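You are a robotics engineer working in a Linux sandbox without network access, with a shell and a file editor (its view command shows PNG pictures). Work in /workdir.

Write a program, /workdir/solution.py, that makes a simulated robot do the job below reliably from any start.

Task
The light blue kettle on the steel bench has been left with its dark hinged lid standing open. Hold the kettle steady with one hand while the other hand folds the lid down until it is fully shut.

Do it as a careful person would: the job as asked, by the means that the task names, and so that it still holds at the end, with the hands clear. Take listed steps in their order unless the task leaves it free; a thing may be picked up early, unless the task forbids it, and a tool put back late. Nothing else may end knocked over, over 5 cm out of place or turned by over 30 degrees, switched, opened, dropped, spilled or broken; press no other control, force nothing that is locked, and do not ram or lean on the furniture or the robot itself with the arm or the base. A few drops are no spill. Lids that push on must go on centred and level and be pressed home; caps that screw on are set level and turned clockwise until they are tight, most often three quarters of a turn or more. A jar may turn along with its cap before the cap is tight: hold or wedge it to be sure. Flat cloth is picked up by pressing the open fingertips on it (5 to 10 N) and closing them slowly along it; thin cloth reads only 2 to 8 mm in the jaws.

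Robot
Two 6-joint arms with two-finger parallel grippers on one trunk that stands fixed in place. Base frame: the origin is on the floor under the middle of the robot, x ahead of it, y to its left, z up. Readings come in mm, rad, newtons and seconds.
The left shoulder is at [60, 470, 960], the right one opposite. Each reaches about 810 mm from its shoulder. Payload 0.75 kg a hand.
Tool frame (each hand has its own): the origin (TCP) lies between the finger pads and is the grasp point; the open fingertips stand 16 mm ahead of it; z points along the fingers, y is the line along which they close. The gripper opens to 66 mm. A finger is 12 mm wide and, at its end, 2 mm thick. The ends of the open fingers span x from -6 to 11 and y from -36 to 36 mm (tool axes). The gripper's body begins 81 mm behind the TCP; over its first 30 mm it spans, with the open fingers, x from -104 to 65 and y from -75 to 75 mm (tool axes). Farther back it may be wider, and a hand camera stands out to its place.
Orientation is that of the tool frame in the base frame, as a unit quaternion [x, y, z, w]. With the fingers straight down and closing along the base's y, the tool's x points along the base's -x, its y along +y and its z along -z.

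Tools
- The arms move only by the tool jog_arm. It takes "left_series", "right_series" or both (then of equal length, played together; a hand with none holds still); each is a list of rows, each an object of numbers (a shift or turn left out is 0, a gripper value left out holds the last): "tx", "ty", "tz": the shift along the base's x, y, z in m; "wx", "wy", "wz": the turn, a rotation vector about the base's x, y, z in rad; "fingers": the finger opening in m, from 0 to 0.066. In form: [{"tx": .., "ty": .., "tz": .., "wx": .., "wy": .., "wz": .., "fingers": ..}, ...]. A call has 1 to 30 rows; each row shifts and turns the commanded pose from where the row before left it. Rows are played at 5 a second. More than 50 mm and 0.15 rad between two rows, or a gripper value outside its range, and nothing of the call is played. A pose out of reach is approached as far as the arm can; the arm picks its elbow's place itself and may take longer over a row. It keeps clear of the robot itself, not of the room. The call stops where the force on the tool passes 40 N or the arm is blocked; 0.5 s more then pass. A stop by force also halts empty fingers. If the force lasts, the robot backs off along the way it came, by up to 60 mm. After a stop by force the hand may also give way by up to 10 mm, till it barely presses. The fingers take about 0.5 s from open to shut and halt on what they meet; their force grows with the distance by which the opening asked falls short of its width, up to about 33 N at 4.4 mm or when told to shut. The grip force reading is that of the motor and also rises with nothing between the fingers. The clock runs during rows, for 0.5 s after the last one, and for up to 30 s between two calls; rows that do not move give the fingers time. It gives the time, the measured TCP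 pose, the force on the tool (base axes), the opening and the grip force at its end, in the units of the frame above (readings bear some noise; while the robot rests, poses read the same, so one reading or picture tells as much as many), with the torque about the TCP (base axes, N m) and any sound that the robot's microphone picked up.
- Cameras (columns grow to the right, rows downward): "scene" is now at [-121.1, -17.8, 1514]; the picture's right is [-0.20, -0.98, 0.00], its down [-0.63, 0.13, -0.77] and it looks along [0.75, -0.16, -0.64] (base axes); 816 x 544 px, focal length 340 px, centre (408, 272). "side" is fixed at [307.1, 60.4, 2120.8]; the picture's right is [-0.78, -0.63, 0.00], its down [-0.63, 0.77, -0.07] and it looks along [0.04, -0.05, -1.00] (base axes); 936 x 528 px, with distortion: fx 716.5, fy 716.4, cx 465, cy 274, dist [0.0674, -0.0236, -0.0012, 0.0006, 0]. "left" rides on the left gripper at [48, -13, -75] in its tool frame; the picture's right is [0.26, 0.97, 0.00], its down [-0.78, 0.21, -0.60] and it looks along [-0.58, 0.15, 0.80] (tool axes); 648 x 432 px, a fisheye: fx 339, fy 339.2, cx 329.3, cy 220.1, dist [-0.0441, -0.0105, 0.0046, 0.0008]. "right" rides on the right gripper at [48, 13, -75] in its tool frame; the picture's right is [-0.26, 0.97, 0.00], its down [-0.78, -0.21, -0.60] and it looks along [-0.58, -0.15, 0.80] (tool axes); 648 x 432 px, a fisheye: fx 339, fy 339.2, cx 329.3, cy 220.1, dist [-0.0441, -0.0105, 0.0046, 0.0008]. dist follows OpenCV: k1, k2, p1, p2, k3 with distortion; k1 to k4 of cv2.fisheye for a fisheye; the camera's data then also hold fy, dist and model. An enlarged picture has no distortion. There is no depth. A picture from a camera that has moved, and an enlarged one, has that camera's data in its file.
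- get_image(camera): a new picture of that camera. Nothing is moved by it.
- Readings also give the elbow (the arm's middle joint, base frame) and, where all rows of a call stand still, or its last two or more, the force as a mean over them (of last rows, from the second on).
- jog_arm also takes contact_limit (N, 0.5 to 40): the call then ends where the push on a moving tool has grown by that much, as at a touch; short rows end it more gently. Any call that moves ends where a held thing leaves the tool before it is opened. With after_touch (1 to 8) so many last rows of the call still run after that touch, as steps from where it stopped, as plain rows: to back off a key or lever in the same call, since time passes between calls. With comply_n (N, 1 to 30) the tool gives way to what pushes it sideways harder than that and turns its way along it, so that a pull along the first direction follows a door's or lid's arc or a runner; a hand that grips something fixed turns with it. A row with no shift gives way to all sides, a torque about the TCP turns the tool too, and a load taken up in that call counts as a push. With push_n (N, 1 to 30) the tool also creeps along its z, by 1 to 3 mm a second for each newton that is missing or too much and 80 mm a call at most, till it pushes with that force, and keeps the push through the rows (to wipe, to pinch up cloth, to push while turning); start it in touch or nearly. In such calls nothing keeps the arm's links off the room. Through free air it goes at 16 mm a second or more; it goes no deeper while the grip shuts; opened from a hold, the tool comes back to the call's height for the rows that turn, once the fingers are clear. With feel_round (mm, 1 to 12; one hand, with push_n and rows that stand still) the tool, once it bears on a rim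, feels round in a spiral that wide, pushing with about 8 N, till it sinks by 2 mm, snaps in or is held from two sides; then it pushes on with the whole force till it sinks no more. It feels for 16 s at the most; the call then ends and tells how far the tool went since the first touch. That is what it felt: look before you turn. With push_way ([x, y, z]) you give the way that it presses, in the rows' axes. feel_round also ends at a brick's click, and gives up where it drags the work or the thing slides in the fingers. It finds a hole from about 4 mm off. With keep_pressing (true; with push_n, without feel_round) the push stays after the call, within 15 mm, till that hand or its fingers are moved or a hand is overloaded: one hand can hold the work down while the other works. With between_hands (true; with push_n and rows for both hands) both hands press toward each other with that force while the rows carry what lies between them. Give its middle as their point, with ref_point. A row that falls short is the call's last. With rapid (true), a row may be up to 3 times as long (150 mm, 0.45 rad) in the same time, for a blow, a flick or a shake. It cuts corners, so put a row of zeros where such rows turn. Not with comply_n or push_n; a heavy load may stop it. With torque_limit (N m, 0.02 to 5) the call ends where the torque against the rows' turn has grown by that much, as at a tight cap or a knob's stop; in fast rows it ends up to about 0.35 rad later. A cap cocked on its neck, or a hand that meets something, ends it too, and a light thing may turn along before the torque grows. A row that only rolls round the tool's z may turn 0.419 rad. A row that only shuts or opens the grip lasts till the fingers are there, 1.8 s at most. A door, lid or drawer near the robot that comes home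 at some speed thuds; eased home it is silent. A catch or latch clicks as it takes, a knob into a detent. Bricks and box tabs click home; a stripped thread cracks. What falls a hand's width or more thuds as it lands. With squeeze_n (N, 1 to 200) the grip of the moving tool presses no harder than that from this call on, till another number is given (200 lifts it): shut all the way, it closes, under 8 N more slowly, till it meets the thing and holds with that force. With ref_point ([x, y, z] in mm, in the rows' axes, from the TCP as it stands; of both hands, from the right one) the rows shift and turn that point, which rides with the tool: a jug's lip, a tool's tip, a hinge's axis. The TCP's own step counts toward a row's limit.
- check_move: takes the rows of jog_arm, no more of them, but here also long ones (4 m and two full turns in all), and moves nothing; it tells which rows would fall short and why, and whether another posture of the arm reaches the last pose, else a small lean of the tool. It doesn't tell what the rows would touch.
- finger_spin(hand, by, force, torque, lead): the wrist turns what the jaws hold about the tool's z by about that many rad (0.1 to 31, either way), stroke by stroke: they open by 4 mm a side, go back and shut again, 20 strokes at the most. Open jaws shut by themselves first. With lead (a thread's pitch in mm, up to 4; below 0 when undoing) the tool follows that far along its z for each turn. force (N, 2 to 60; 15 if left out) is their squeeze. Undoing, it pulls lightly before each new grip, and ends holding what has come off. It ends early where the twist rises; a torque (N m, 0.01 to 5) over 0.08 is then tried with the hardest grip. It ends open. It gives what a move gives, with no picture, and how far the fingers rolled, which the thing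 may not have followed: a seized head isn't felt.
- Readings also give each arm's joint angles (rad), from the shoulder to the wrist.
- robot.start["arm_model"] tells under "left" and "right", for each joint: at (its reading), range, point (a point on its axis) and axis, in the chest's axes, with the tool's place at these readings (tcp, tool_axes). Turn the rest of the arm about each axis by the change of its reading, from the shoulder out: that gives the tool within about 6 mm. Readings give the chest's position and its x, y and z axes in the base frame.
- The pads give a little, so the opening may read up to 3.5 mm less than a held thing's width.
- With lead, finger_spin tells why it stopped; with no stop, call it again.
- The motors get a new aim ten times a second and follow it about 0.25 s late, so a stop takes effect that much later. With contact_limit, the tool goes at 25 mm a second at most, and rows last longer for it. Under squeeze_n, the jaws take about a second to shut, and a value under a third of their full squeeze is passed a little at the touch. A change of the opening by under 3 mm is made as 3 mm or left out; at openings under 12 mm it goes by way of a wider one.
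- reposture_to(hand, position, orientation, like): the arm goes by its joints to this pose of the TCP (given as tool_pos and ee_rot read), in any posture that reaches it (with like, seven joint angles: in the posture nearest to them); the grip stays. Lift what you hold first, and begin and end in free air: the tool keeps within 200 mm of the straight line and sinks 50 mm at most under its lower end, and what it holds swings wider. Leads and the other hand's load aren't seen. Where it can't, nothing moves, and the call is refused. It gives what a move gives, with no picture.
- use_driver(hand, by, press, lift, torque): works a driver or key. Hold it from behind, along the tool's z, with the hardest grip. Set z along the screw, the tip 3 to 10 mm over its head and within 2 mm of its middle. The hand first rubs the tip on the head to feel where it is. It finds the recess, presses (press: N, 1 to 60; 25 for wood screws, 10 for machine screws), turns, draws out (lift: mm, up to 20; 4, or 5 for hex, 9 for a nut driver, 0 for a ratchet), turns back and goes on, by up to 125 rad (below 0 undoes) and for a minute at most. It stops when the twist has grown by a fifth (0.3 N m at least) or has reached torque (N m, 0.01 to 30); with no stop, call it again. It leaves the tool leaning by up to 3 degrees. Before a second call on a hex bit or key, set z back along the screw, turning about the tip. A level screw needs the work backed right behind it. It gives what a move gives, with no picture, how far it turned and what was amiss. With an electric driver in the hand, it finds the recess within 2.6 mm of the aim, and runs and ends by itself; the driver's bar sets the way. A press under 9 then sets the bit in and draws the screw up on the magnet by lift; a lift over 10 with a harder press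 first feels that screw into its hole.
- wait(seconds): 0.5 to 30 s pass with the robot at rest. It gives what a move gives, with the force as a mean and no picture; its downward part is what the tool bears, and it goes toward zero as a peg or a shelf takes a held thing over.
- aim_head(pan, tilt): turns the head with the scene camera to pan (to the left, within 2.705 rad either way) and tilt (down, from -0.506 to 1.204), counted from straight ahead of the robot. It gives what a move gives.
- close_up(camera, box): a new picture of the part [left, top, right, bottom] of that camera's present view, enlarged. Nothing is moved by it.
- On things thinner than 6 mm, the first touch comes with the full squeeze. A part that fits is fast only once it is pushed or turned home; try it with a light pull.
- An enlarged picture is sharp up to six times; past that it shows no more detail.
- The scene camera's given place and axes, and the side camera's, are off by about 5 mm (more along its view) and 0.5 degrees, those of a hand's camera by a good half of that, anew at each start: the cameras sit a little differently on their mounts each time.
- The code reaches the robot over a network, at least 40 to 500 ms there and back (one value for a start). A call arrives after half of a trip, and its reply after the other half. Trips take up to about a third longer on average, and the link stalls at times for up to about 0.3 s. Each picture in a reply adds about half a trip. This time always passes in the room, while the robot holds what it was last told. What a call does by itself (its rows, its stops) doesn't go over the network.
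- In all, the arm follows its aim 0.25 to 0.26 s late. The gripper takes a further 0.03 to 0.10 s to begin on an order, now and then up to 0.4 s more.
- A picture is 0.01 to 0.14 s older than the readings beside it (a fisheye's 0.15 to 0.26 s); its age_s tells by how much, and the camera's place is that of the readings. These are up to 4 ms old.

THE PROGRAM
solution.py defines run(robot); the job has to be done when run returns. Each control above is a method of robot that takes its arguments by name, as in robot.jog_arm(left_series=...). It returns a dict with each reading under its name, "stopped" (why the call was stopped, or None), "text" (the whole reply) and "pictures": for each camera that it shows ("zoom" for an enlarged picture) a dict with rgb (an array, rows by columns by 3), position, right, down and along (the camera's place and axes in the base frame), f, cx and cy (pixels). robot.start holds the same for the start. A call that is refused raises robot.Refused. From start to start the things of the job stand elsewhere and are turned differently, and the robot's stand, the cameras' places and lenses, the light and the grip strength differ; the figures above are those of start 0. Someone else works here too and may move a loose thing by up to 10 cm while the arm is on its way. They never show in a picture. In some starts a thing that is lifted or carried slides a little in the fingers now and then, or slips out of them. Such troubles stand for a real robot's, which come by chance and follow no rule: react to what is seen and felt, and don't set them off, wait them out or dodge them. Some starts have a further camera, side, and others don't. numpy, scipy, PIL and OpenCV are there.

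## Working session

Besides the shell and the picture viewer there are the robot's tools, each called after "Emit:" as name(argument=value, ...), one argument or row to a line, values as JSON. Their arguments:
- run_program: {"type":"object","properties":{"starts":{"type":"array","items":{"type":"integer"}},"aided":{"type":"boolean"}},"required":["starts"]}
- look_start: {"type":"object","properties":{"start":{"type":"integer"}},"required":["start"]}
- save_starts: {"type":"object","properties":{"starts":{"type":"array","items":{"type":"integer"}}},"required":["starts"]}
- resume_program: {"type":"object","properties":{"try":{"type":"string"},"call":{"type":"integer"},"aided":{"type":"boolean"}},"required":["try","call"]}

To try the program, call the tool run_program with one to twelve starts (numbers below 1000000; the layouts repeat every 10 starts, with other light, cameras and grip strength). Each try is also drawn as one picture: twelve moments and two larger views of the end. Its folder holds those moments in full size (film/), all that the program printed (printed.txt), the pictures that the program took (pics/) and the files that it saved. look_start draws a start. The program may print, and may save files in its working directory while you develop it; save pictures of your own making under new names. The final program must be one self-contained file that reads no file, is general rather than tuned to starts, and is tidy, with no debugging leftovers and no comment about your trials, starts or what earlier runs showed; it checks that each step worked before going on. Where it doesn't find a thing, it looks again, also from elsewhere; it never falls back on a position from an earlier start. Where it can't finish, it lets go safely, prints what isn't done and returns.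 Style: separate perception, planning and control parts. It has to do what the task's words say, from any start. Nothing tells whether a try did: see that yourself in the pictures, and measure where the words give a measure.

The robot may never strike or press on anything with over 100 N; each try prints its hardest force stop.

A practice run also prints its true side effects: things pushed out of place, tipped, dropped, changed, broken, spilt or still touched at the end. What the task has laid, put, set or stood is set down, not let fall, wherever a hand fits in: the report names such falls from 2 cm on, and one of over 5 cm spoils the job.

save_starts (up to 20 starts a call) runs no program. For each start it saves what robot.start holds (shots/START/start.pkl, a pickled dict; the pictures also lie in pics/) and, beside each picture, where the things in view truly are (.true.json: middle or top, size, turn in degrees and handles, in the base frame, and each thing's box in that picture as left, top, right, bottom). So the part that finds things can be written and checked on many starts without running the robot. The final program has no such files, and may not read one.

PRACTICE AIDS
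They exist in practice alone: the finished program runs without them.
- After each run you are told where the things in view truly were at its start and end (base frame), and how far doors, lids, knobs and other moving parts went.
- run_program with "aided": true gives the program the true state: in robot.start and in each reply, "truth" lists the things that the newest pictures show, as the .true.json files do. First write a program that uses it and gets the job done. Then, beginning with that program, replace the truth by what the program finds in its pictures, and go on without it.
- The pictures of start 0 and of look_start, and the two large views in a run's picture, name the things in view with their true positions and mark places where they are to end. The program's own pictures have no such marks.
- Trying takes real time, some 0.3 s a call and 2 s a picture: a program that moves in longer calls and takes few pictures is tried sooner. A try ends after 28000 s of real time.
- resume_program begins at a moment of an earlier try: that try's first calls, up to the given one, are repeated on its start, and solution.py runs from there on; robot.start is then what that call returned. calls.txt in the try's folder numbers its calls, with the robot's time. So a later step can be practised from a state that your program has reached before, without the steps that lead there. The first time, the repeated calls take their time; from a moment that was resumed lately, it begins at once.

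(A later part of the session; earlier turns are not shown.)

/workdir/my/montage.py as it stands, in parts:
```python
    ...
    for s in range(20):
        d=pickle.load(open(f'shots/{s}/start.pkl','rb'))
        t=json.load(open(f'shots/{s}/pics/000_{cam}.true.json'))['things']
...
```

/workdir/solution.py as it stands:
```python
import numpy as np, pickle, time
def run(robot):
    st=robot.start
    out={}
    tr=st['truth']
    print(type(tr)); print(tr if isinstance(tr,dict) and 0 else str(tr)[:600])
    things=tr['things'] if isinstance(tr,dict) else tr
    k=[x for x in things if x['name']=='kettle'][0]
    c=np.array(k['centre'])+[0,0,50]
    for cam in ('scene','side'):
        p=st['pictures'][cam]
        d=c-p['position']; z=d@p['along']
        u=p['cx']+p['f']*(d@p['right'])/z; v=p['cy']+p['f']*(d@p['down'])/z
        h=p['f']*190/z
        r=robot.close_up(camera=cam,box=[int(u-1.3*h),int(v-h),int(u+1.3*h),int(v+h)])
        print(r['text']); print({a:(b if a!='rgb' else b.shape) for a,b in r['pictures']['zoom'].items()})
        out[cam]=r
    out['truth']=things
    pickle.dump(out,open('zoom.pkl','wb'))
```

View /workdir/my/z.png

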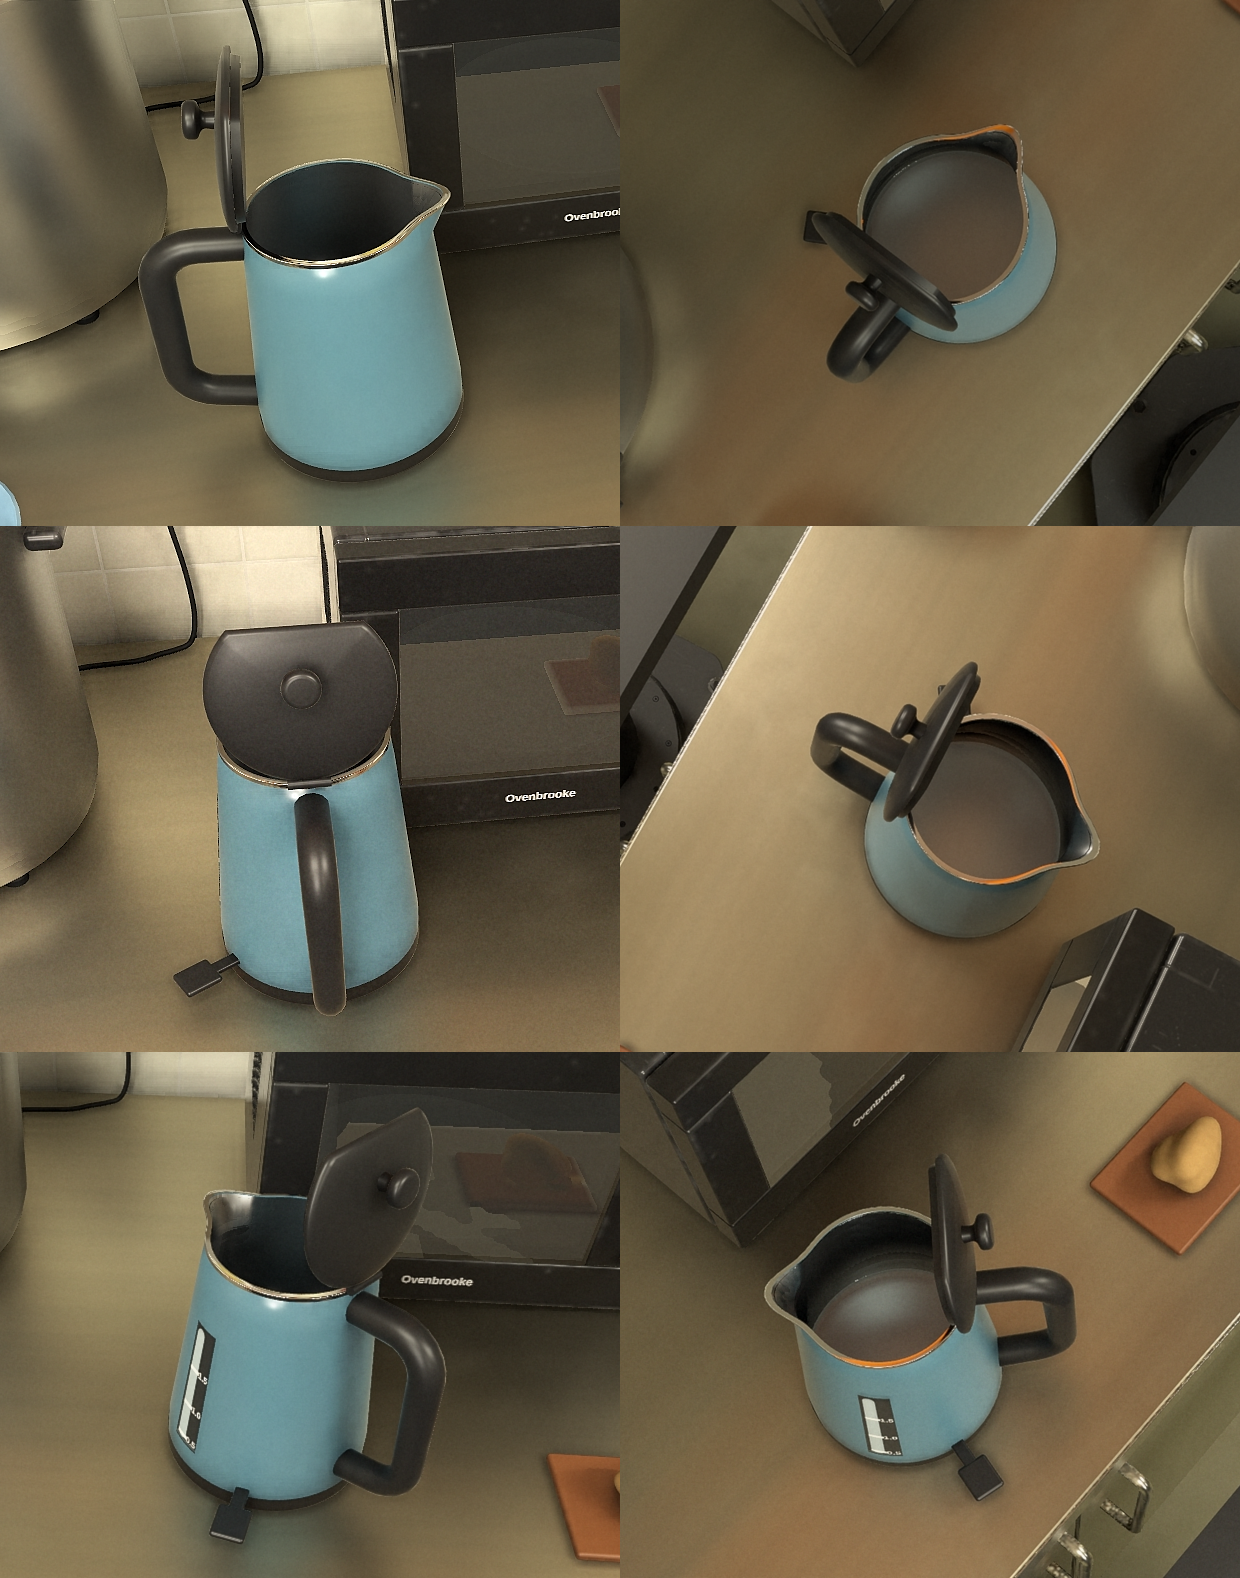

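View /workdir/runs/002_start0/film.png

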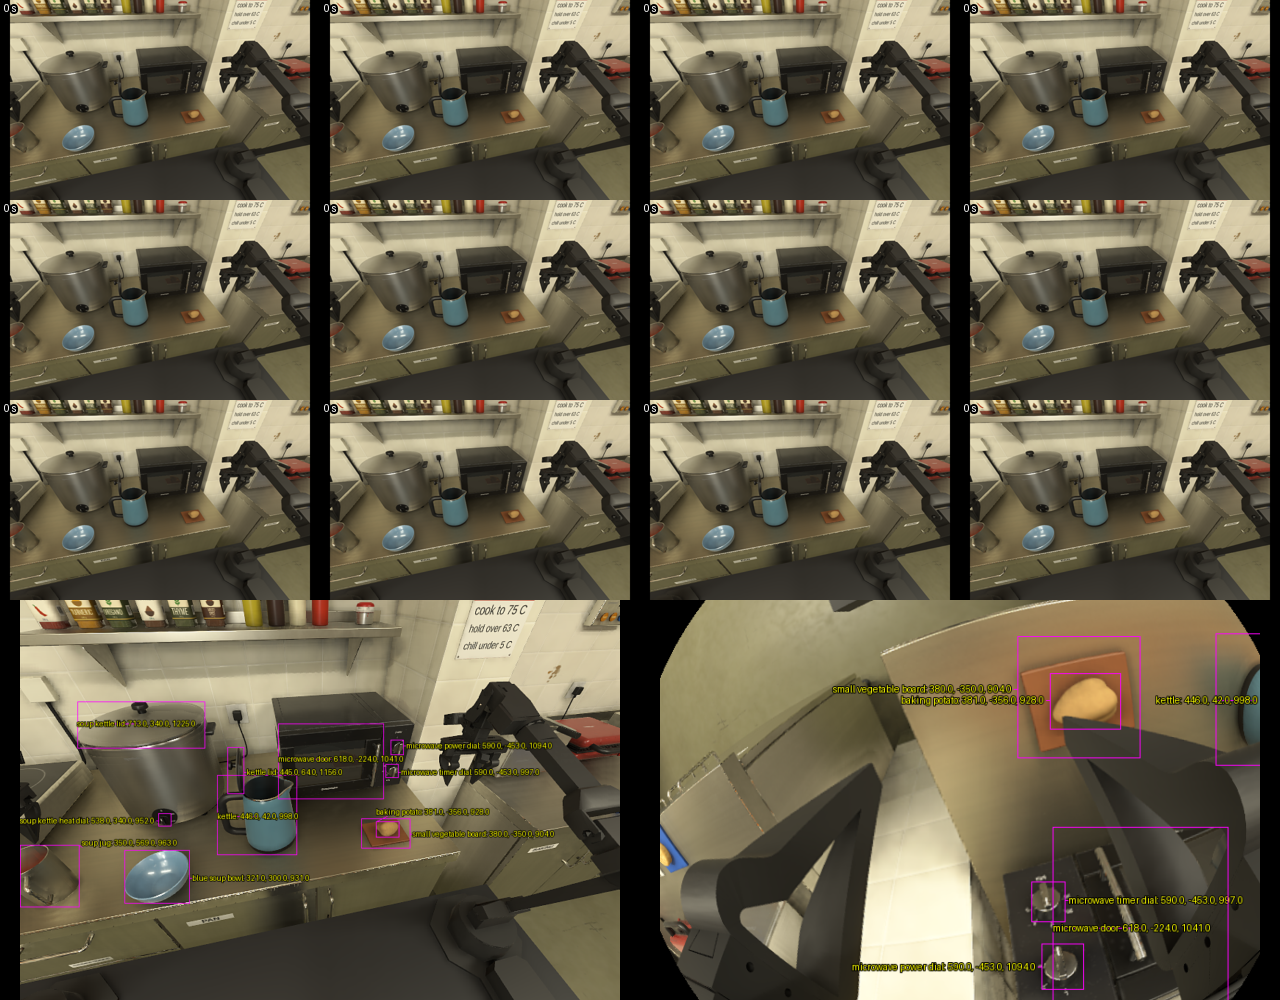

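```bash
cd /workdir; cat > my/base.py <<'E'
import numpy as np, cv2, pickle, time
from scipy.spatial.transform import Rotation as Rot
def tool_axes(az,pitch,roll=0.):
    z=np.array([np.cos(az)*np.cos(pitch),np.sin(az)*np.cos(pitch),-np.sin(pitch)])
    y=np.array([-np.sin(az),np.cos(az),0.])
    R=np.column_stack([np.cross(y,z),y,z])
    return R@Rot.from_rotvec([0,0,roll]).as_matrix()
def pose(r,h): return np.array(r[h+'_tool_pos']),Rot.from_quat(r[h+'_ee_rot']).as_matrix()
def rows(p0,R0,p1,R1,step=30,turn=0.12,fingers=None):
    w=Rot.from_matrix(R1@R0.T).as_rotvec(); d=np.asarray(p1,float)-p0
    n=int(max(1,np.ceil(np.linalg.norm(d)/step),np.ceil(np.linalg.norm(w)/turn)))
    row=dict(zip(('tx','ty','tz','wx','wy','wz'),[float(v) for v in np.r_[d/1000,w]/n]))
    if fingers is not None: row['fingers']=fingers
    return [dict(row) for _ in range(n)]
def project(cam,P):
    d=np.asarray(P,float)-cam['position']
    x,y,z=d@cam['right'],d@cam['down'],d@cam['along']
    m=cam.get('model')
    if m=='fisheye':
        r=np.hypot(x,y)+1e-9; t=np.arctan2(r,z); k=cam['dist']
        s=t*(1+k[0]*t**2+k[1]*t**4+k[2]*t**6+k[3]*t**8)/r; a,b=x*s,y*s
    else:
        a,b=x/z,y/z
        if m=='radial':
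            k=cam['dist']; r2=a*a+b*b; s=1+k[0]*r2+k[1]*r2**2+k[4]*r2**3
            a,b=a*s+2*k[2]*a*b+k[3]*(r2+2*a*a),b*s+k[2]*(r2+2*b*b)+2*k[3]*a*b
    return np.stack([cam['cx']+cam['f']*a,cam['cy']+cam.get('fy',cam['f'])*b],-1)
def zoom(robot,cam,name,c,half):
    u,v=project(cam,c); h=cam['f']*half/np.linalg.norm(c-cam['position'])
    H,W=cam['rgb'].shape[:2]
    box=[int(max(0,u-1.3*h)),int(max(0,v-h)),int(min(W,u+1.3*h)),int(min(H,v+h))]
    return robot.close_up(camera=name,box=box)
E
cat my/base.py > solution.py; cat >> solution.py <<'E'
def run(robot):
    r=robot.start; cam=r['pictures']['scene']; out=[]
    p,R=pose(r,'right')
    for i,(t,az,pit,roll,f) in enumerate([([300,-250,1300],1.4,0.4,0,0.066),([250,-100,1280],1.57,0.0,0.7,0.066),([250,-100,1280],1.57,0.0,0.7,0.0),([250,-100,1280],1.57,0.0,-0.87,0.0)]):
        R1=tool_axes(az,pit,roll); rs=rows(p,R,t,R1,fingers=f)+[{}]*3
        if i==0: print(robot.check_move(right_series=rs)['text'])
        r=robot.jog_arm(right_series=rs); p,R=np.array(t,float),R1
        if i==0: print(r['text'], list(r), list(r['pictures']))
        pm,Rm=pose(r,'right'); print(i,r['time_s'],(pm-p).round(1),np.degrees(Rot.from_matrix(Rm@R.T).as_rotvec()).round(1),r['right_wrist_force'],r['right_joint angles'],r['right_grip_width'])
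        z=zoom(robot,cam,'scene',pm-Rm[:,2]*90,170); out.append((r,z['pictures']['zoom'],robot.get_image(camera='right')['pictures']['right']))
    for i in range(3):
        r=robot.jog_arm(right_series=[{'tz':0.003}]); pm,Rm=pose(r,'right'); print((pm-p).round(1),r['time_s'])
    pickle.dump(out,open('hand.pkl','wb'))
E
```

```text
(no output)
```

Emit:
run_program(
  starts=[7],
)

```text
start 7: the program ran to its end; ended at 16 s after 16 calls; force stops 0; side effects: none; picture: runs/003_start7/film.png
truly, at the start (base frame, mm): kettle middle [506.0, -54.0, 998.0], turned 34.0 degrees; kettle lid middle [524.0, -42.0, 1156.0], turned to 82.0 degrees (shut 0.0, open 82.0); soup jug middle [400.0, 569.0, 963.0], turned -150.0 degrees; baking potato middle [431.0, -356.0, 928.0], turned -70.0 degrees; small vegetable board middle [430.0, -350.0, 904.0], turned -90.0 degrees; microwave power dial middle [640.0, -453.0, 1094.0], turned to 180.0 degrees (shut 0.0, open 180.0); induction hob back right knob middle [355.0, 775.0, 965.0], turned to 0.0 degrees (shut 0.0, open 170.0); soup kettle heat dial middle [588.0, 340.0, 952.0], turned to 210.0 degrees (shut 210.0, open 0.0); microwave timer dial middle [640.0, -453.0, 997.0], turned to 0.0 degrees (shut 0.0, open 300.0); blue soup bowl middle [430.0, 174.0, 931.0], turned -90.0 degrees
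truly, at the end (base frame, mm): kettle middle [506.0, -54.0, 998.0], turned 34.0 degrees; kettle lid middle [524.0, -42.0, 1156.0], turned to 82.0 degrees (shut 0.0, open 82.0); soup jug middle [400.0, 569.0, 963.0], turned -150.0 degrees; induction hob back right knob middle [355.0, 775.0, 965.0], turned to 0.0 degrees (shut 0.0, open 170.0); soup kettle heat dial middle [588.0, 340.0, 952.0], turned to 210.0 degrees (shut 210.0, open 0.0); blue soup bowl middle [430.0, 174.0, 931.0], turned -90.0 degrees
truly, parts that move: kettle lid turns from 0 (shut) to 82 (open) degrees: 82 at the start, 82 to 82 on the way, 82 at the end; microwave power dial turns from 0 (shut) to 180 (open) degrees: 180 at the start, 180 to 180 on the way, 180 at the end; induction hob back right knob turns from 0 (shut) to 170 (open) degrees: 0 at the start, 0 to 0 on the way, 0 at the end; soup kettle heat dial turns from 210 (shut) to 0 (open) degrees: 210 at the start, 210 to 210 on the way, 210 at the end; microwave timer dial turns from 0 (shut) to 300 (open) degrees: 0 at the start, 0 to 0 on the way, 0 at the end; microwave door turns from 0 (shut) to 100 (open) degrees: 0 at the start, 0 to 0 on the way, 0 at the end
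every row is in reach
time_s: 4.3
left_tool_pos: [299.9, 470.7, 1158.0]
left_ee_rot: [-0.001, 1.0, 0.001, -0.004]
left_wrist_force: [0.4, -0.1, -1.0]
left_mean force: [-0.68, 0.53, -1.21]
left_torque: [-0.09, -0.28, -0.01]
left_grip_width: 66.0
left_grasp_force: 0.1
left_joint angles: [-0.002, -0.337, 0.0, 1.585, -0.002, 1.902, -0.002]
left_elbow: [17.0, 470.1, 1263.0]
right_tool_pos: [300.0, -251.8, 1296.1]
right_ee_rot: [-0.535, 0.641, 0.358, 0.419]
right_wrist_force: [-8.3, -3.9, -9.7]
right_mean force: [-8.04, -3.7, -9.51]
right_torque: [-0.31, 0.21, 0.27]
right_grip_width: 66.0
right_grasp_force: 0.0
right_joint angles: [0.176, -0.408, 0.0, 1.583, 1.061, 1.436, -1.058]
right_elbow: [-2.9, -481.0, 1259.1]
right joints allow a turn about the tool's z of: [4.014, -1.92]
chest position: [0.0, -0.1, 960.1]
chest axes: [[1.0, 0.0, 0.0], [0.0, 1.0, 0.0], [0.0, 0.0, 1.0]]
head pan, tilt: [0.115, 0.761] ['stopped', 'text', 'time_s', 'left_tool_pos', 'left_ee_rot', 'left_wrist_force', 'left_mean force', 'left_torque', 'left_grip_width', 'left_grasp_force', 'left_joint angles', 'left_elbow', 'right_tool_pos', 'right_ee_rot', 'right_wrist_force', 'right_mean force', 'right_torque', 'right_grip_width', 'right_grasp_force', 'right_joint angles', 'right_elbow', "right joints allow a turn about the tool's z of", 'chest position', 'chest axes', 'head pan, tilt', 'pictures'] []
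0 4.3 [ 0.  -1.8 -3.9] [-0.1  0.6 -0.1] [-8.3, -3.9, -9.7] [0.176, -0.408, 0.0, 1.583, 1.061, 1.436, -1.058] 66.0
1 7.2 [1.1 0.1 2.2] [ 0.2 -0.3 -0.3] [-0.3, -3.3, 2.0] [0.731, -0.342, 0.0, 1.848, 1.517, 0.834, -0.794] 66.0
2 9.2 [1.3 0.2 1.3] [ 0.4 -0.2 -0.3] [-1.1, -1.2, 3.4] [0.731, -0.342, 0.0, 1.854, 1.525, 0.834, -0.801] 0.0
3 13.5 [ 0.  -0.8 -2.7] [-0.1  0.2  0.6] [-6.4, -5.3, -2.6] [0.723, -0.339, 0.0, 1.859, 1.522, 0.857, -2.367] 0.0
[ 0.4 -0.8 -2. ] 14.5
[ 1.  -0.5  2. ] 15.3
[ 1.1 -0.1  3.7] 16.1
```

```bash
cd /workdir; cat > my/showhand.py <<'E'
import sys; sys.path.insert(0,'my')
from base import *
o=pickle.load(open('runs/003_start7/hand.pkl','rb'))
tiles=[]
for r,z,h in o:
    im=z['rgb'].astype(float)/255; im=(im**0.55*255).astype(np.uint8).copy(); p,R=pose(r,'right')
    def line(a,b,c):
        u=project(z,np.array([a,b])@R.T+p).round().astype(int); cv2.line(im,tuple(u[0]),tuple(u[1]),c,1)
    line([0,0,16],[0,0,-200],(255,0,0))
    for zz in (-81,-111):
        cs=[[-104,-75,zz],[65,-75,zz],[65,75,zz],[-104,75,zz]]
        for i in range(4): line(cs[i],cs[(i+1)%4],(0,255,0))
    for zz in range(0,-201,-50): line([-10,0,zz],[10,0,zz],(255,255,0)); line([0,-10,zz],[0,10,zz],(0,255,255))
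    tiles.append(im[:544,:816])
cv2.imwrite('my/z.png',np.vstack([np.hstack(tiles[:2]),np.hstack(tiles[2:])])[...,::-1])
cv2.imwrite('my/z2.png',np.hstack([o[1][2]['rgb'],o[2][2]['rgb']])[...,::-1])
E
python3 my/showhand.py
```

```text
(no output)
```

View /workdir/my/z.png

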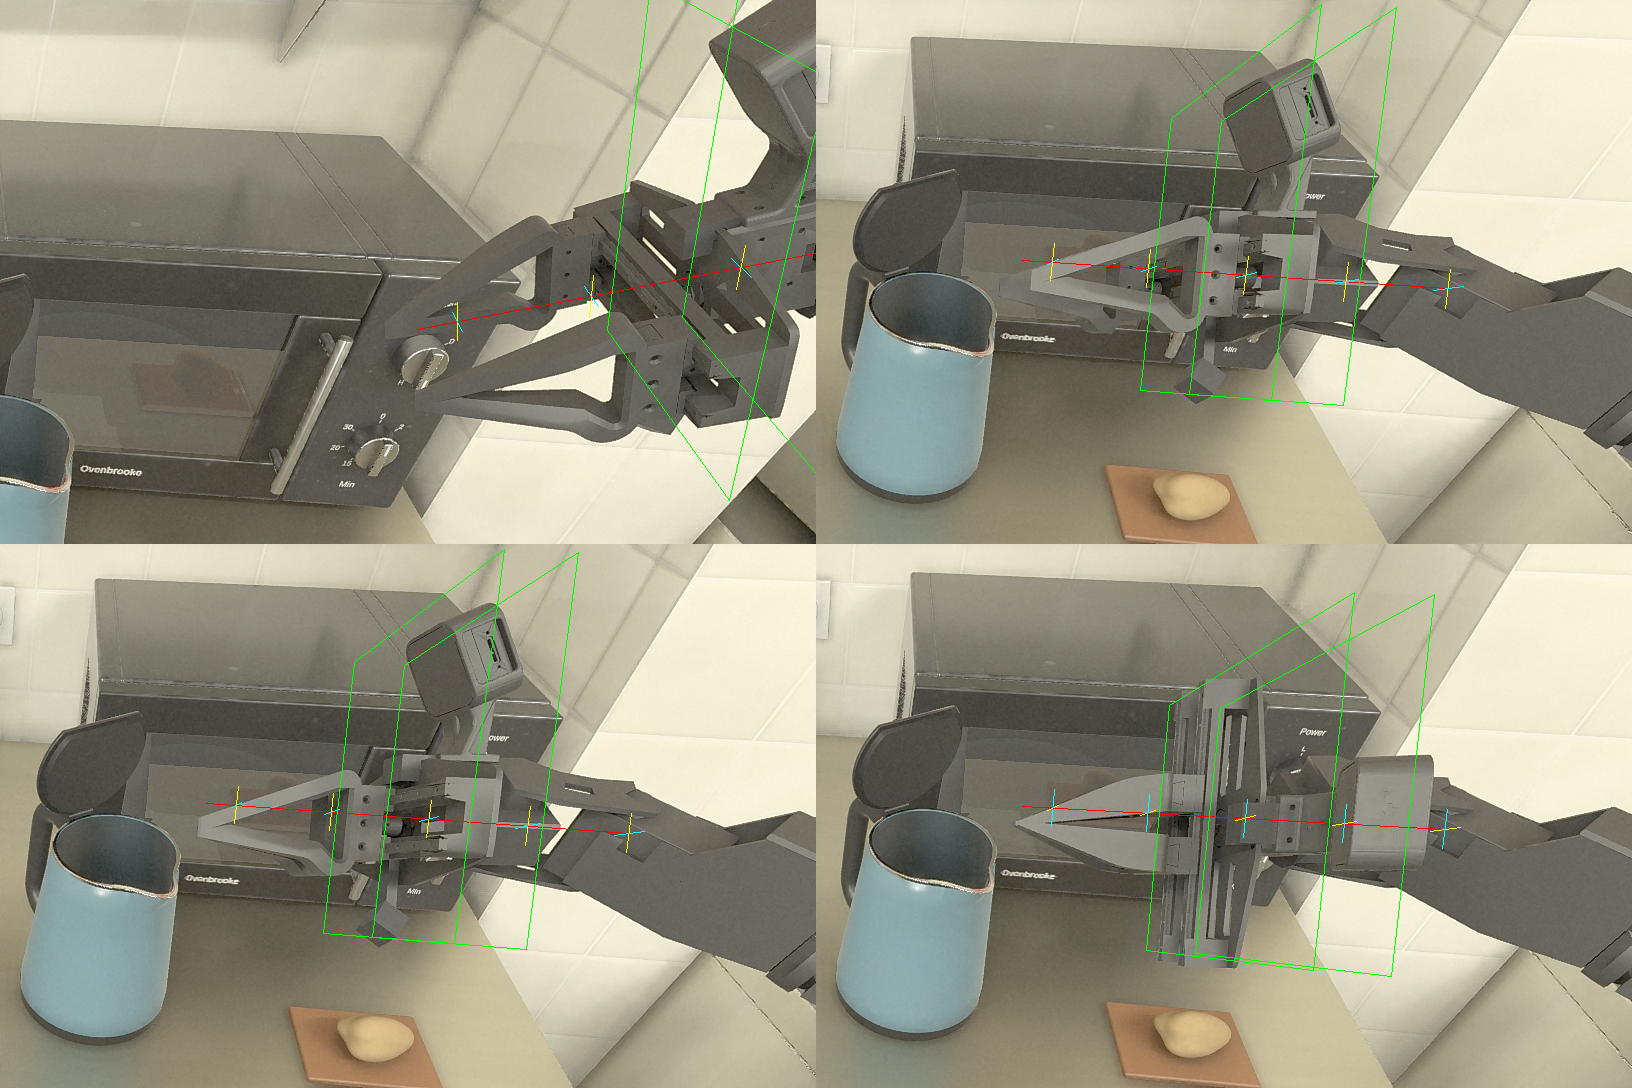

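View /workdir/my/z2.png

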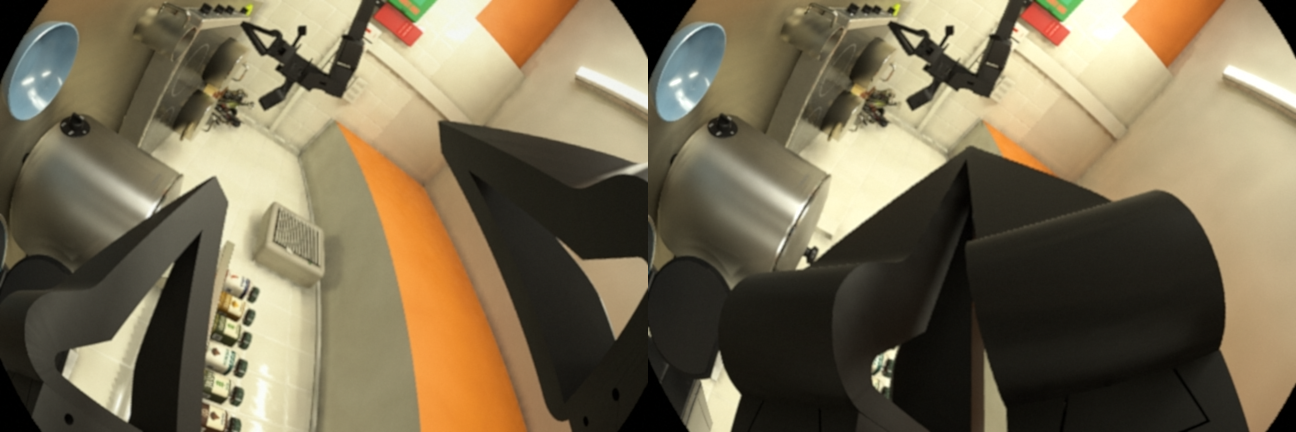

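```bash
cd /workdir; cat > my/shapefit.py <<'E'
import sys; sys.path.insert(0,'my')
from base import *
import json
from scipy.ndimage import map_coordinates, gaussian_filter
NONE,BLUE,DARK,MIXED=0,1,2,3
S0=dict(rb0=74,rb1=76,zb=14,r0=76,r1=78,r2=76,r3=72,r4=67.5,r5=63,zt=192,sp=22,spw=0.4,spz=150,spe=2.0,
  hr=12,hw=12,hu0=125,hu1=127,hz0=48,hz1=178,hb=25,hb0=22,hs0=0,hs1=0,lr=62,lcut=45,lz0=-3,lz1=4,ld=10,kr=13,kz0=20,kz1=30,ku=0,ks=6)
HINGE=np.array([62,0,199.])
def quads(G,label):
    q=np.stack([G[:-1,:-1],G[1:,:-1],G[1:,1:],G[:-1,1:]],2).reshape(-1,4,3)
    return q,np.full(len(q),label)
def lathe(prof,n=36):
    a=np.linspace(-np.pi,np.pi,n+1); r,z=np.array(prof,float).T
    return np.stack([r[:,None]*np.cos(a),r[:,None]*np.sin(a),z[:,None]+0*a],-1)
def mesh(S,lid):
    parts=[]
    parts.append(quads(lathe([(S['rb0'],0),(S['rb1'],S['zb'])],48),DARK))
    zs=[S['zb'],24,50,90,130,150,165,175,185,S['zt'],196]
    rs=np.interp(zs,[S['zb'],24,50,90,140,192],[S[f'r{i}'] for i in range(6)])
    G=lathe(list(zip(rs,zs)),60); a=np.arctan2(G[...,1],-G[...,0]); r=np.hypot(G[...,0],G[...,1])
    bump=S['sp']*np.clip((G[...,2]-S['spz'])/(196-S['spz']),0,1)**S['spe']*np.exp(-(a/S['spw'])**2)
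    G[...,:2]*=(1+bump/r)[...,None]
    parts.append(quads(G[:-1],BLUE)); parts.append(quads(G[-2:],MIXED))
    parts.append(quads(np.stack([G[-1]*[k,k,1] for k in(1,.7,.35,0)]),MIXED))
    t=np.linspace(0,np.pi/2,5); b,b0=S['hb'],S['hb0']
    top=np.c_[S['hu1']-b+b*np.sin(t),S['hz1']-b+b*np.cos(t)]; bot=np.c_[S['hu0']-b0+b0*np.cos(t),S['hz0']+b0-b0*np.sin(t)]
    line=np.vstack([np.linspace([64,S['hz1']+S['hs1']],top[0],4)[:-1],top,np.linspace(top[-1],bot[0],7)[1:-1],bot,np.linspace(bot[-1],[75,S['hz0']+S['hs0']],4)[1:]])
    T=np.gradient(line,axis=0); T/=np.linalg.norm(T,axis=1)[:,None]; a=np.linspace(0,2*np.pi,13)
    G=np.stack([line[:,0,None]-T[:,1,None]*S['hr']*np.cos(a),0*line[:,:1]+S['hw']*np.sin(a),line[:,1,None]+T[:,0,None]*S['hr']*np.cos(a)],-1)
    parts.append(quads(G,DARK))
    lr=S['lr']
    G=lathe([(0,S['lz0']),(.5,S['lz0']),(.97,S['lz0']),(1,(S['lz0']+S['lz1'])/2),(.97,S['lz1']),(.5,S['lz1']+.75*(S['ld']-S['lz1'])),(0,S['ld'])],40)
    rr=np.hypot(G[...,0],G[...,1]); c=np.cos(np.linspace(-np.pi,np.pi,41)); edge=np.minimum(lr,S['lcut']/np.maximum(-c,1e-3)); G[...,:2]*=edge[None,:,None]
    K=lathe([(S['ks'],S['ld']),(S['ks'],S['kz0']),(S['kr']*.85,S['kz0']),(S['kr'],(S['kz0']+S['kz1'])/2),(S['kr']*.8,S['kz1']),(0,S['kz1'])],12)+[S['ku'],0,0]
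    R=Rot.from_rotvec([0,lid,0]).as_matrix()
    for g in(G,K): parts.append(quads((g-[62,0,0])@R.T+HINGE,DARK))
    return np.concatenate([p[0] for p in parts]),np.concatenate([p[1] for p in parts])
def place(Q,x):
    return Q@Rot.from_rotvec([0,0,x[3]]).as_matrix().T+x[:3]
def render(cam,Q):
    px=np.round(project(cam,Q)*8).astype(np.int32); d=np.linalg.norm(Q.mean(1)-cam['position'],axis=1)
    ids=np.full(cam['rgb'].shape[:2],-1,np.int32)
    for i in np.argsort(-d): cv2.fillConvexPoly(ids,px[i],int(i),8,3)
    return ids,d
def feats(rgb):
    f=cv2.GaussianBlur(rgb.astype(np.float32),(0,0),0.8)+8
    bl=(f[...,2]-f[...,0]); return np.clip(bl/40,-.5,1), np.clip(np.log(f[...,0]+f[...,1]),np.log(90),np.log(220))*1.5
def edges(cam,F,ids,d,lab,rng):
    L=np.where(ids>=0,lab[ids],NONE); out=[]
    for label,feat in((BLUE,-F[0]),(DARK,F[1])):
        m=(L==label).astype(np.uint8); sm=cv2.GaussianBlur(m.astype(np.float32),(0,0),1.5)
        v,u=np.nonzero(m-cv2.erode(m,np.array([[0,1,0],[1,1,1],[0,1,0]],np.uint8))); 
        gy,gx=np.gradient(sm); n=-np.c_[gx[v,u],gy[v,u]]; n/=np.linalg.norm(n,axis=1)[:,None]+1e-9
        H,W=L.shape; uo=np.clip((u+2.5*n[:,0]).round().astype(int),0,W-1); vo=np.clip((v+2.5*n[:,1]).round().astype(int),0,H-1)
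        fi,fo=ids[v,u],ids[vo,uo]; face=np.where((fo>=0)&(d[fo]<d[fi]-3),fo,fi)
        keep=(L[vo,uo]!=label)&((label==BLUE)|(L[vo,uo]==NONE))
        u,v,n,face=u[keep],v[keep],n[keep],face[keep]
        s=np.arange(-rng-3,rng+3.1,.5); pr=map_coordinates(feat,[v[:,None]+s*n[:,1:],u[:,None]+s*n[:,:1]],order=1,mode='nearest')
        g=gaussian_filter(pr,(0,2),order=(0,1))*2; gw=g*np.exp(-.5*(s/rng)**2); j=gw[:,4:-4].argmax(1)+4; i=np.arange(len(j))
        sub=.5*(g[i,j-1]-g[i,j+1])/np.minimum(g[i,j-1]-2*g[i,j]+g[i,j+1],-1e-6)
        ok=g[i,j]>.06
        out.append((face[ok],n[ok],(s[j]+.5*np.clip(sub,-1,1))[ok],np.c_[u,v][ok]))
    return [np.concatenate(z) for z in zip(*out)]
def truepose(things):
    k=[t for t in things if t['name']=='kettle'][0]; y=np.radians(k['yaw'])
    return np.array([k['centre'][0]-31.5*np.cos(y),k['centre'][1]-31.5*np.sin(y),900,y])
if __name__=='__main__':
    views=[]
    for s in(0,2,4):
        o=pickle.load(open(f'runs/002_start{s}/zoom.pkl','rb'))
        for c in('scene','side'): views.append([o[c]['pictures']['zoom'],truepose(o['truth']),np.zeros(3)])
    for s in (5,6,7,10,11,17,8,19):
        d=pickle.load(open(f'shots/{s}/start.pkl','rb')); t=json.load(open(f'shots/{s}/pics/000_side.true.json'))['things']
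        for c in('scene','side'): views.append([d['pictures'][c],truepose(t),np.zeros(3)])
    S=dict(S0); keys=[k for k in S if k not in('ks',)]; lid=np.radians(82); Fs=[feats(v[0]['rgb']) for v in views]
    sig=np.array([.1 if k=='spw' else .5 if k=='spe' else 5 for k in keys])
    for it in range(16):
        Q,lab=mesh(S,lid); C=Q.mean(1); dC=[(mesh({**S,k:S[k]+.01},lid)[0].mean(1)-C)/.01 for k in keys]
        nk=len(keys); N=nk+3*len(views); A=np.zeros((N,N)); b=np.zeros(N); res=[]
        for vi,((cam,x,off),F) in enumerate(zip(views,Fs)):
            sc=cam['f']/np.linalg.norm(x[:3]-cam['position']); xx=x+np.r_[off,0]
            ids,d=render(cam,place(Q,xx)); face,n,e,_=edges(cam,F,ids,d,lab,max(2,(12 if it<3 else 6 if it<8 else 3)*sc))
            P=place(C[face],xx); p0=project(cam,P); Jp=np.stack([((project(cam,P+E)-p0)*n).sum(1) for E in np.eye(3)],1)
            Rz=Rot.from_rotvec([0,0,x[3]]).as_matrix()
            J=np.c_[np.stack([((dc[face]@Rz.T)*Jp).sum(1) for dc in dC],1)*(it>=3),Jp]
            w=1/(1+(e/(sc*(5 if it<3 else 2 if it<8 else 1)))**2)/10; idx=np.r_[np.arange(nk),nk+3*vi+np.arange(3)]
            A[np.ix_(idx,idx)]+=J.T@(J*w[:,None]); b[idx]+=J.T@(w*e); res.append(np.median(abs(e))/sc)
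        pr=np.r_[1/sig**2,np.full(N-nk,1/6**2)]; cur=np.r_[[S[k]-S0[k] for k in keys],np.concatenate([v[2] for v in views])]
        dx=np.linalg.solve(A+np.diag(pr),b-pr*cur)
        for i,k in enumerate(keys): S[k]+=dx[i]
        for vi,v in enumerate(views): v[2]=v[2]+dx[nk+3*vi:nk+3*vi+3]
    print(np.round(res,1)); print({k:round(float(v),2) for k,v in S.items()}); print(np.round([v[2] for v in views],0).tolist())
    tiles=[]
    for cam,x,off in views[:6]:
        ids,d=render(cam,place(Q,x+np.r_[off,0])); L=np.where(ids>=0,lab[ids],0).astype(np.uint8); im=cam['rgb'].copy()
        im[(L!=np.roll(L,1,0))|(L!=np.roll(L,1,1))]=(255,0,0); W=im.shape[1]; tiles.append(im[30:510,W//2-220:W//2+220])
    cv2.imwrite('my/z.png',np.vstack([np.hstack(tiles[0::2]),np.hstack(tiles[1::2])])[...,::-1])
E
time python3 my/shapefit.py
```

```text
[0.6 0.5 0.4 0.5 0.5 0.6 1.  0.7 1.  0.7 1.  0.7 1.  0.7 1.4 0.9 1.  0.8
 1.5 0.8 1.  0.8]
{'rb0': 74.77, 'rb1': 76.77, 'zb': 17.93, 'r0': 77.52, 'r1': 77.27, 'r2': 75.39, 'r3': 70.47, 'r4': 65.18, 'r5': 59.16, 'zt': 195.17, 'sp': 22.49, 'spw': 0.29, 'spz': 150.11, 'spe': 2.06, 'hr': 10.68, 'hw': 11.19, 'hu0': 126.08, 'hu1': 121.78, 'hz0': 44.23, 'hz1': 182.54, 'hb': 28.65, 'hb0': 31.26, 'hs0': -5.58, 'hs1': -2.9, 'lr': 58.63, 'lcut': 42.86, 'lz0': -5.64, 'lz1': 0.1, 'ld': 9.38, 'kr': 11.82, 'kz0': 18.02, 'kz1': 25.59, 'ku': -13.6, 'ks': 6.0}
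[[1.0, 11.0, 3.0], [5.0, 3.0, -3.0], [-14.0, -1.0, -5.0], [8.0, 5.0, -4.0], [-1.0, -5.0, 5.0], [-0.0, -5.0, 7.0], [-7.0, 6.0, -5.0], [1.0, 3.0, -2.0], [7.0, 3.0, 5.0], [-5.0, 4.0, -3.0], [0.0, 2.0, -7.0], [-5.0, -0.0, -0.0], [1.0, -4.0, 6.0], [3.0, 2.0, 1.0], [-5.0, 6.0, -2.0], [4.0, -5.0, -5.0], [8.0, -4.0, 3.0], [9.0, -1.0, 1.0], [-6.0, 5.0, 1.0], [-5.0, -0.0, 1.0], [-3.0, -2.0, -1.0], [5.0, -7.0, 0.0]]
real	0m7.314s
user	0m10.212s
sys	0m0.331s
```

View /workdir/my/z.png

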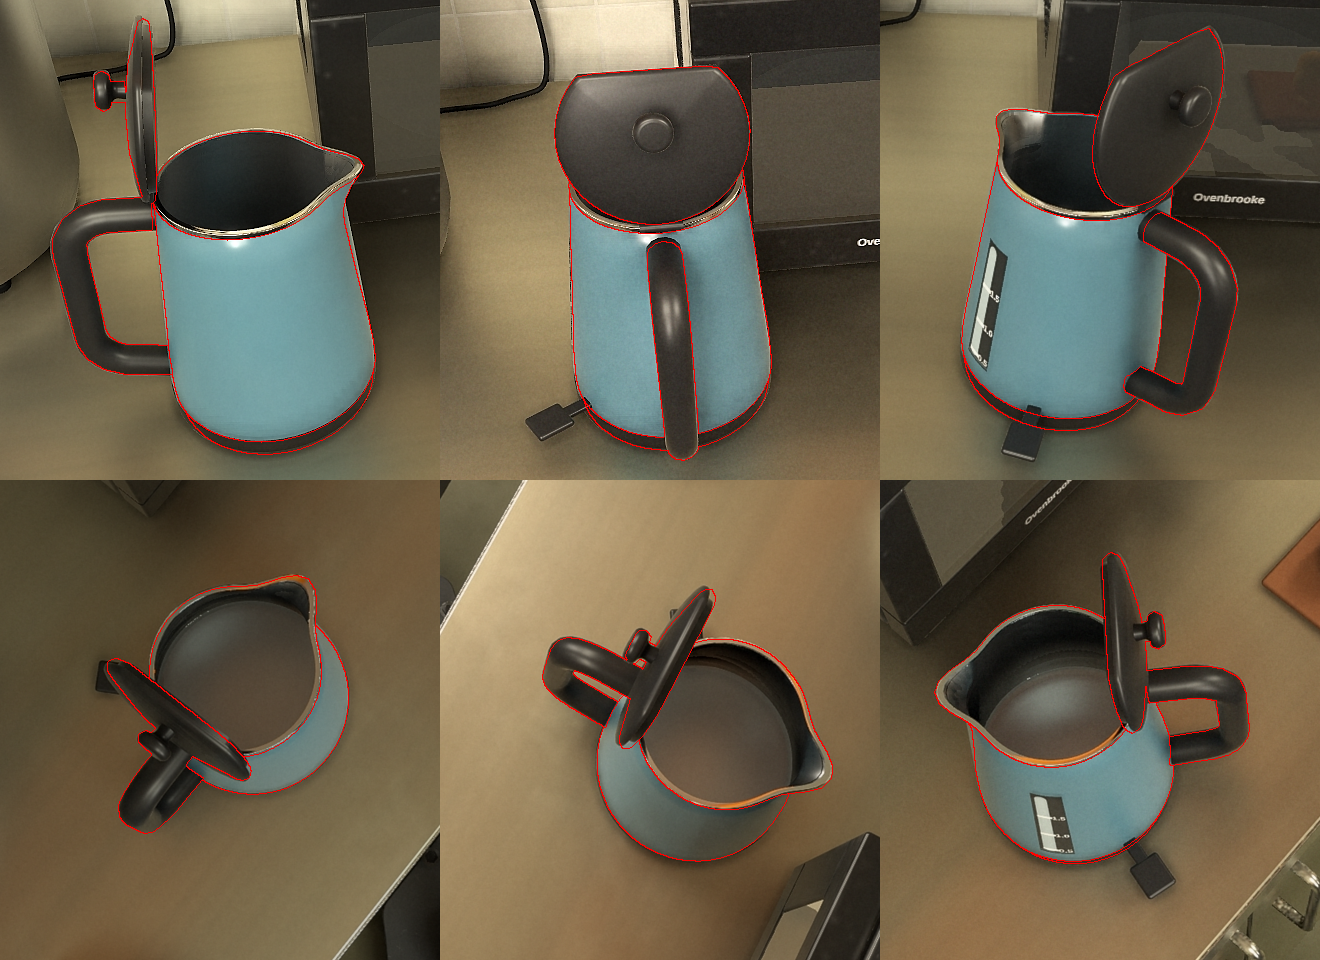

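```bash
cd /workdir; sed -i 's/HINGE=np.array(\[62,0,199.\])/HINGE=np.array([60,0,199.])/; s/(g-\[62,0,0\])/(g-[60,0,0])/; s/-31.5\*/-30*/g; s/ku=0/ku=-14/' my/shapefit.py; python3 my/shapefit.py | sed -n 3p
cat >> my/base.py <<'E'
def Ry(a): return Rot.from_rotvec([0,a,0]).as_matrix()
def Rz(a): return Rot.from_rotvec([0,0,a]).as_matrix()
L1,L2,L3=305.85,300.,199.7
def fk(h,q):
    S=np.array([60,470 if h=='left' else -470,960.]); A=Rz(q[0])@Ry(q[1]); F=A@Ry(q[2]); T=F@Rz(q[3])@Ry(q[4])@Rz(q[5])
    return S+A[:,2]*L1+F[:,2]*L2+T[:,2]*L3,T
def ik(h,p,R):
    S=np.array([60,470 if h=='left' else -470,960.]); w=p-R[:,2]*L3-S; d=np.linalg.norm(w)
    q0=np.arctan2(w[1],w[0]); q2=np.arccos((d*d-L1*L1-L2*L2)/(2*L1*L2)); q1=np.arccos(w[2]/d)-np.arctan2(L2*np.sin(q2),L1+L2*np.cos(q2))
    M=(Rz(q0)@Ry(q1+q2)).T@R
    return np.array([q0,q1,q2,np.arctan2(M[1,2],M[0,2]),np.arccos(M[2,2]),np.arctan2(M[2,1],-M[2,0])])
class Ctl:
    def __init__(s,robot): s.robot=robot; s.r=robot.start
    def play(s,h,rs,**k):
        for i in range(0,len(rs),30):
            s.r=s.robot.jog_arm(**{h+'_series':rs[i:i+30]},**k)
            if s.r['stopped']: print('STOP',s.r['stopped']); break
    def line(s,h,p,R,step=25,fingers=None,**k):
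        s.play(h,rows(*pose(s.r,h),p,R,step=step,fingers=fingers),**k)
    def joint(s,h,p,R,fingers=None):
        qa=ik(h,*pose(s.r,h)); qb=ik(h,p,R); print(h,qb.round(2)); n=int(abs(qb-qa).max()/0.07)+1; P=[fk(h,qa+(qb-qa)*t) for t in np.linspace(0,1,n+1)]
        s.play(h,[x for a,b in zip(P,P[1:]) for x in rows(*a,*b,step=45,turn=.14,fingers=fingers)])
    def truth(s,cam='scene'):
        r=s.robot.get_image(camera=cam); t={x['name']:x for x in r['truth']}
        return t
E
cat my/base.py > solution.py; cat >> solution.py <<'E'
def run(robot):
    c=Ctl(robot); out=[]; cam=robot.start['pictures']['scene']
    k=[x for x in robot.start['truth'] if x['name']=='kettle'][0]; yaw=np.radians(k['yaw']); K=Rz(yaw); O=np.array([*k['centre'][:2],900])-K[:,0]*30
    def snap(tag,h=None):
        t=c.truth(); print(tag,c.r['time_s'],t['kettle']['centre'],t['kettle']['yaw'],t.get('kettle lid',{}).get('now'),'F',c.r['left_wrist_force'],c.r['right_wrist_force'],c.r['right_grip_width'],[l for l in c.r['text'].split('\n') if 'sound' in l or 'hear' in l or 'click' in l or 'thud' in l])
        if h: out.append((tag,c.r,t,zoom(robot,cam,'scene',O+[0,0,170],210)['pictures']['zoom'],robot.get_image(camera=h)['pictures'][h]))
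    G=O+K@[123,0,135]; R=tool_axes(np.radians(30),np.radians(25))
    c.joint('right',G-R[:,2]*90+[0,0,30],R); c.line('right',G-R[:,2]*90,R); snap('pre','right')
    c.line('right',G-R[:,2]*35,R); snap('pre2','right')
    c.line('right',G+[0,0,5],R,step=10); snap('at','right')
    c.play('right',[{'fingers':0.0},{},{}]); snap('grip','right')
    def tip(th,h): return O+K@(np.array([60,0,199])+Ry(np.radians(th))@[-78,-30,h])
    R=tool_axes(np.radians(-55),np.radians(25),np.pi); z=R[:,2]
    c.joint('left',tip(82,25)-z*110+[0,0,20],R); snap('look','left')
    c.line('left',tip(82,25)-z*17+[0,0,8],R,fingers=0.0); snap('start','left')
    for th in (82,72,60,45,30,15,5,0,-4,-8,-12):
        c.line('left',tip(th,8)-z*17+[0,0,8],R,step=6); snap(f'th{th}','left' if th in(45,-4) else None); print('   err',(pose(c.r,'left')[0]-(tip(th,8)-z*17+[0,0,8])).round(1))
        if th in(45,5):
            p=pose(c.r,'left')[0]; c.line('left',p+K@Ry(np.radians(th))@[0,0,25],R); snap('  backoff')
    p=pose(c.r,'left')[0]; c.line('left',p+[0,0,40],R); c.line('left',p+[0,0,40]-z*70,R,fingers=0.066); snap('off','left')
    pickle.dump(out,open('exp.pkl','wb'))
E
```

```text
{'rb0': 75.4, 'rb1': 77.4, 'zb': 16.62, 'r0': 77.37, 'r1': 77.29, 'r2': 75.26, 'r3': 70.4, 'r4': 65.03, 'r5': 59.18, 'zt': 194.15, 'sp': 22.86, 'spw': 0.3, 'spz': 149.43, 'spe': 1.97, 'hr': 10.7, 'hw': 11.2, 'hu0': 126.1, 'hu1': 121.8, 'hz0': 43.27, 'hz1': 181.55, 'hb': 28.71, 'hb0': 31.25, 'hs0': -6.09, 'hs1': -2.9, 'lr': 58.75, 'lcut': 43.52, 'lz0': -3.83, 'lz1': 1.61, 'ld': 11.09, 'kr': 11.84, 'kz0': 19.77, 'kz1': 27.42, 'ku': -14.57, 'ks': 6.0}
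```

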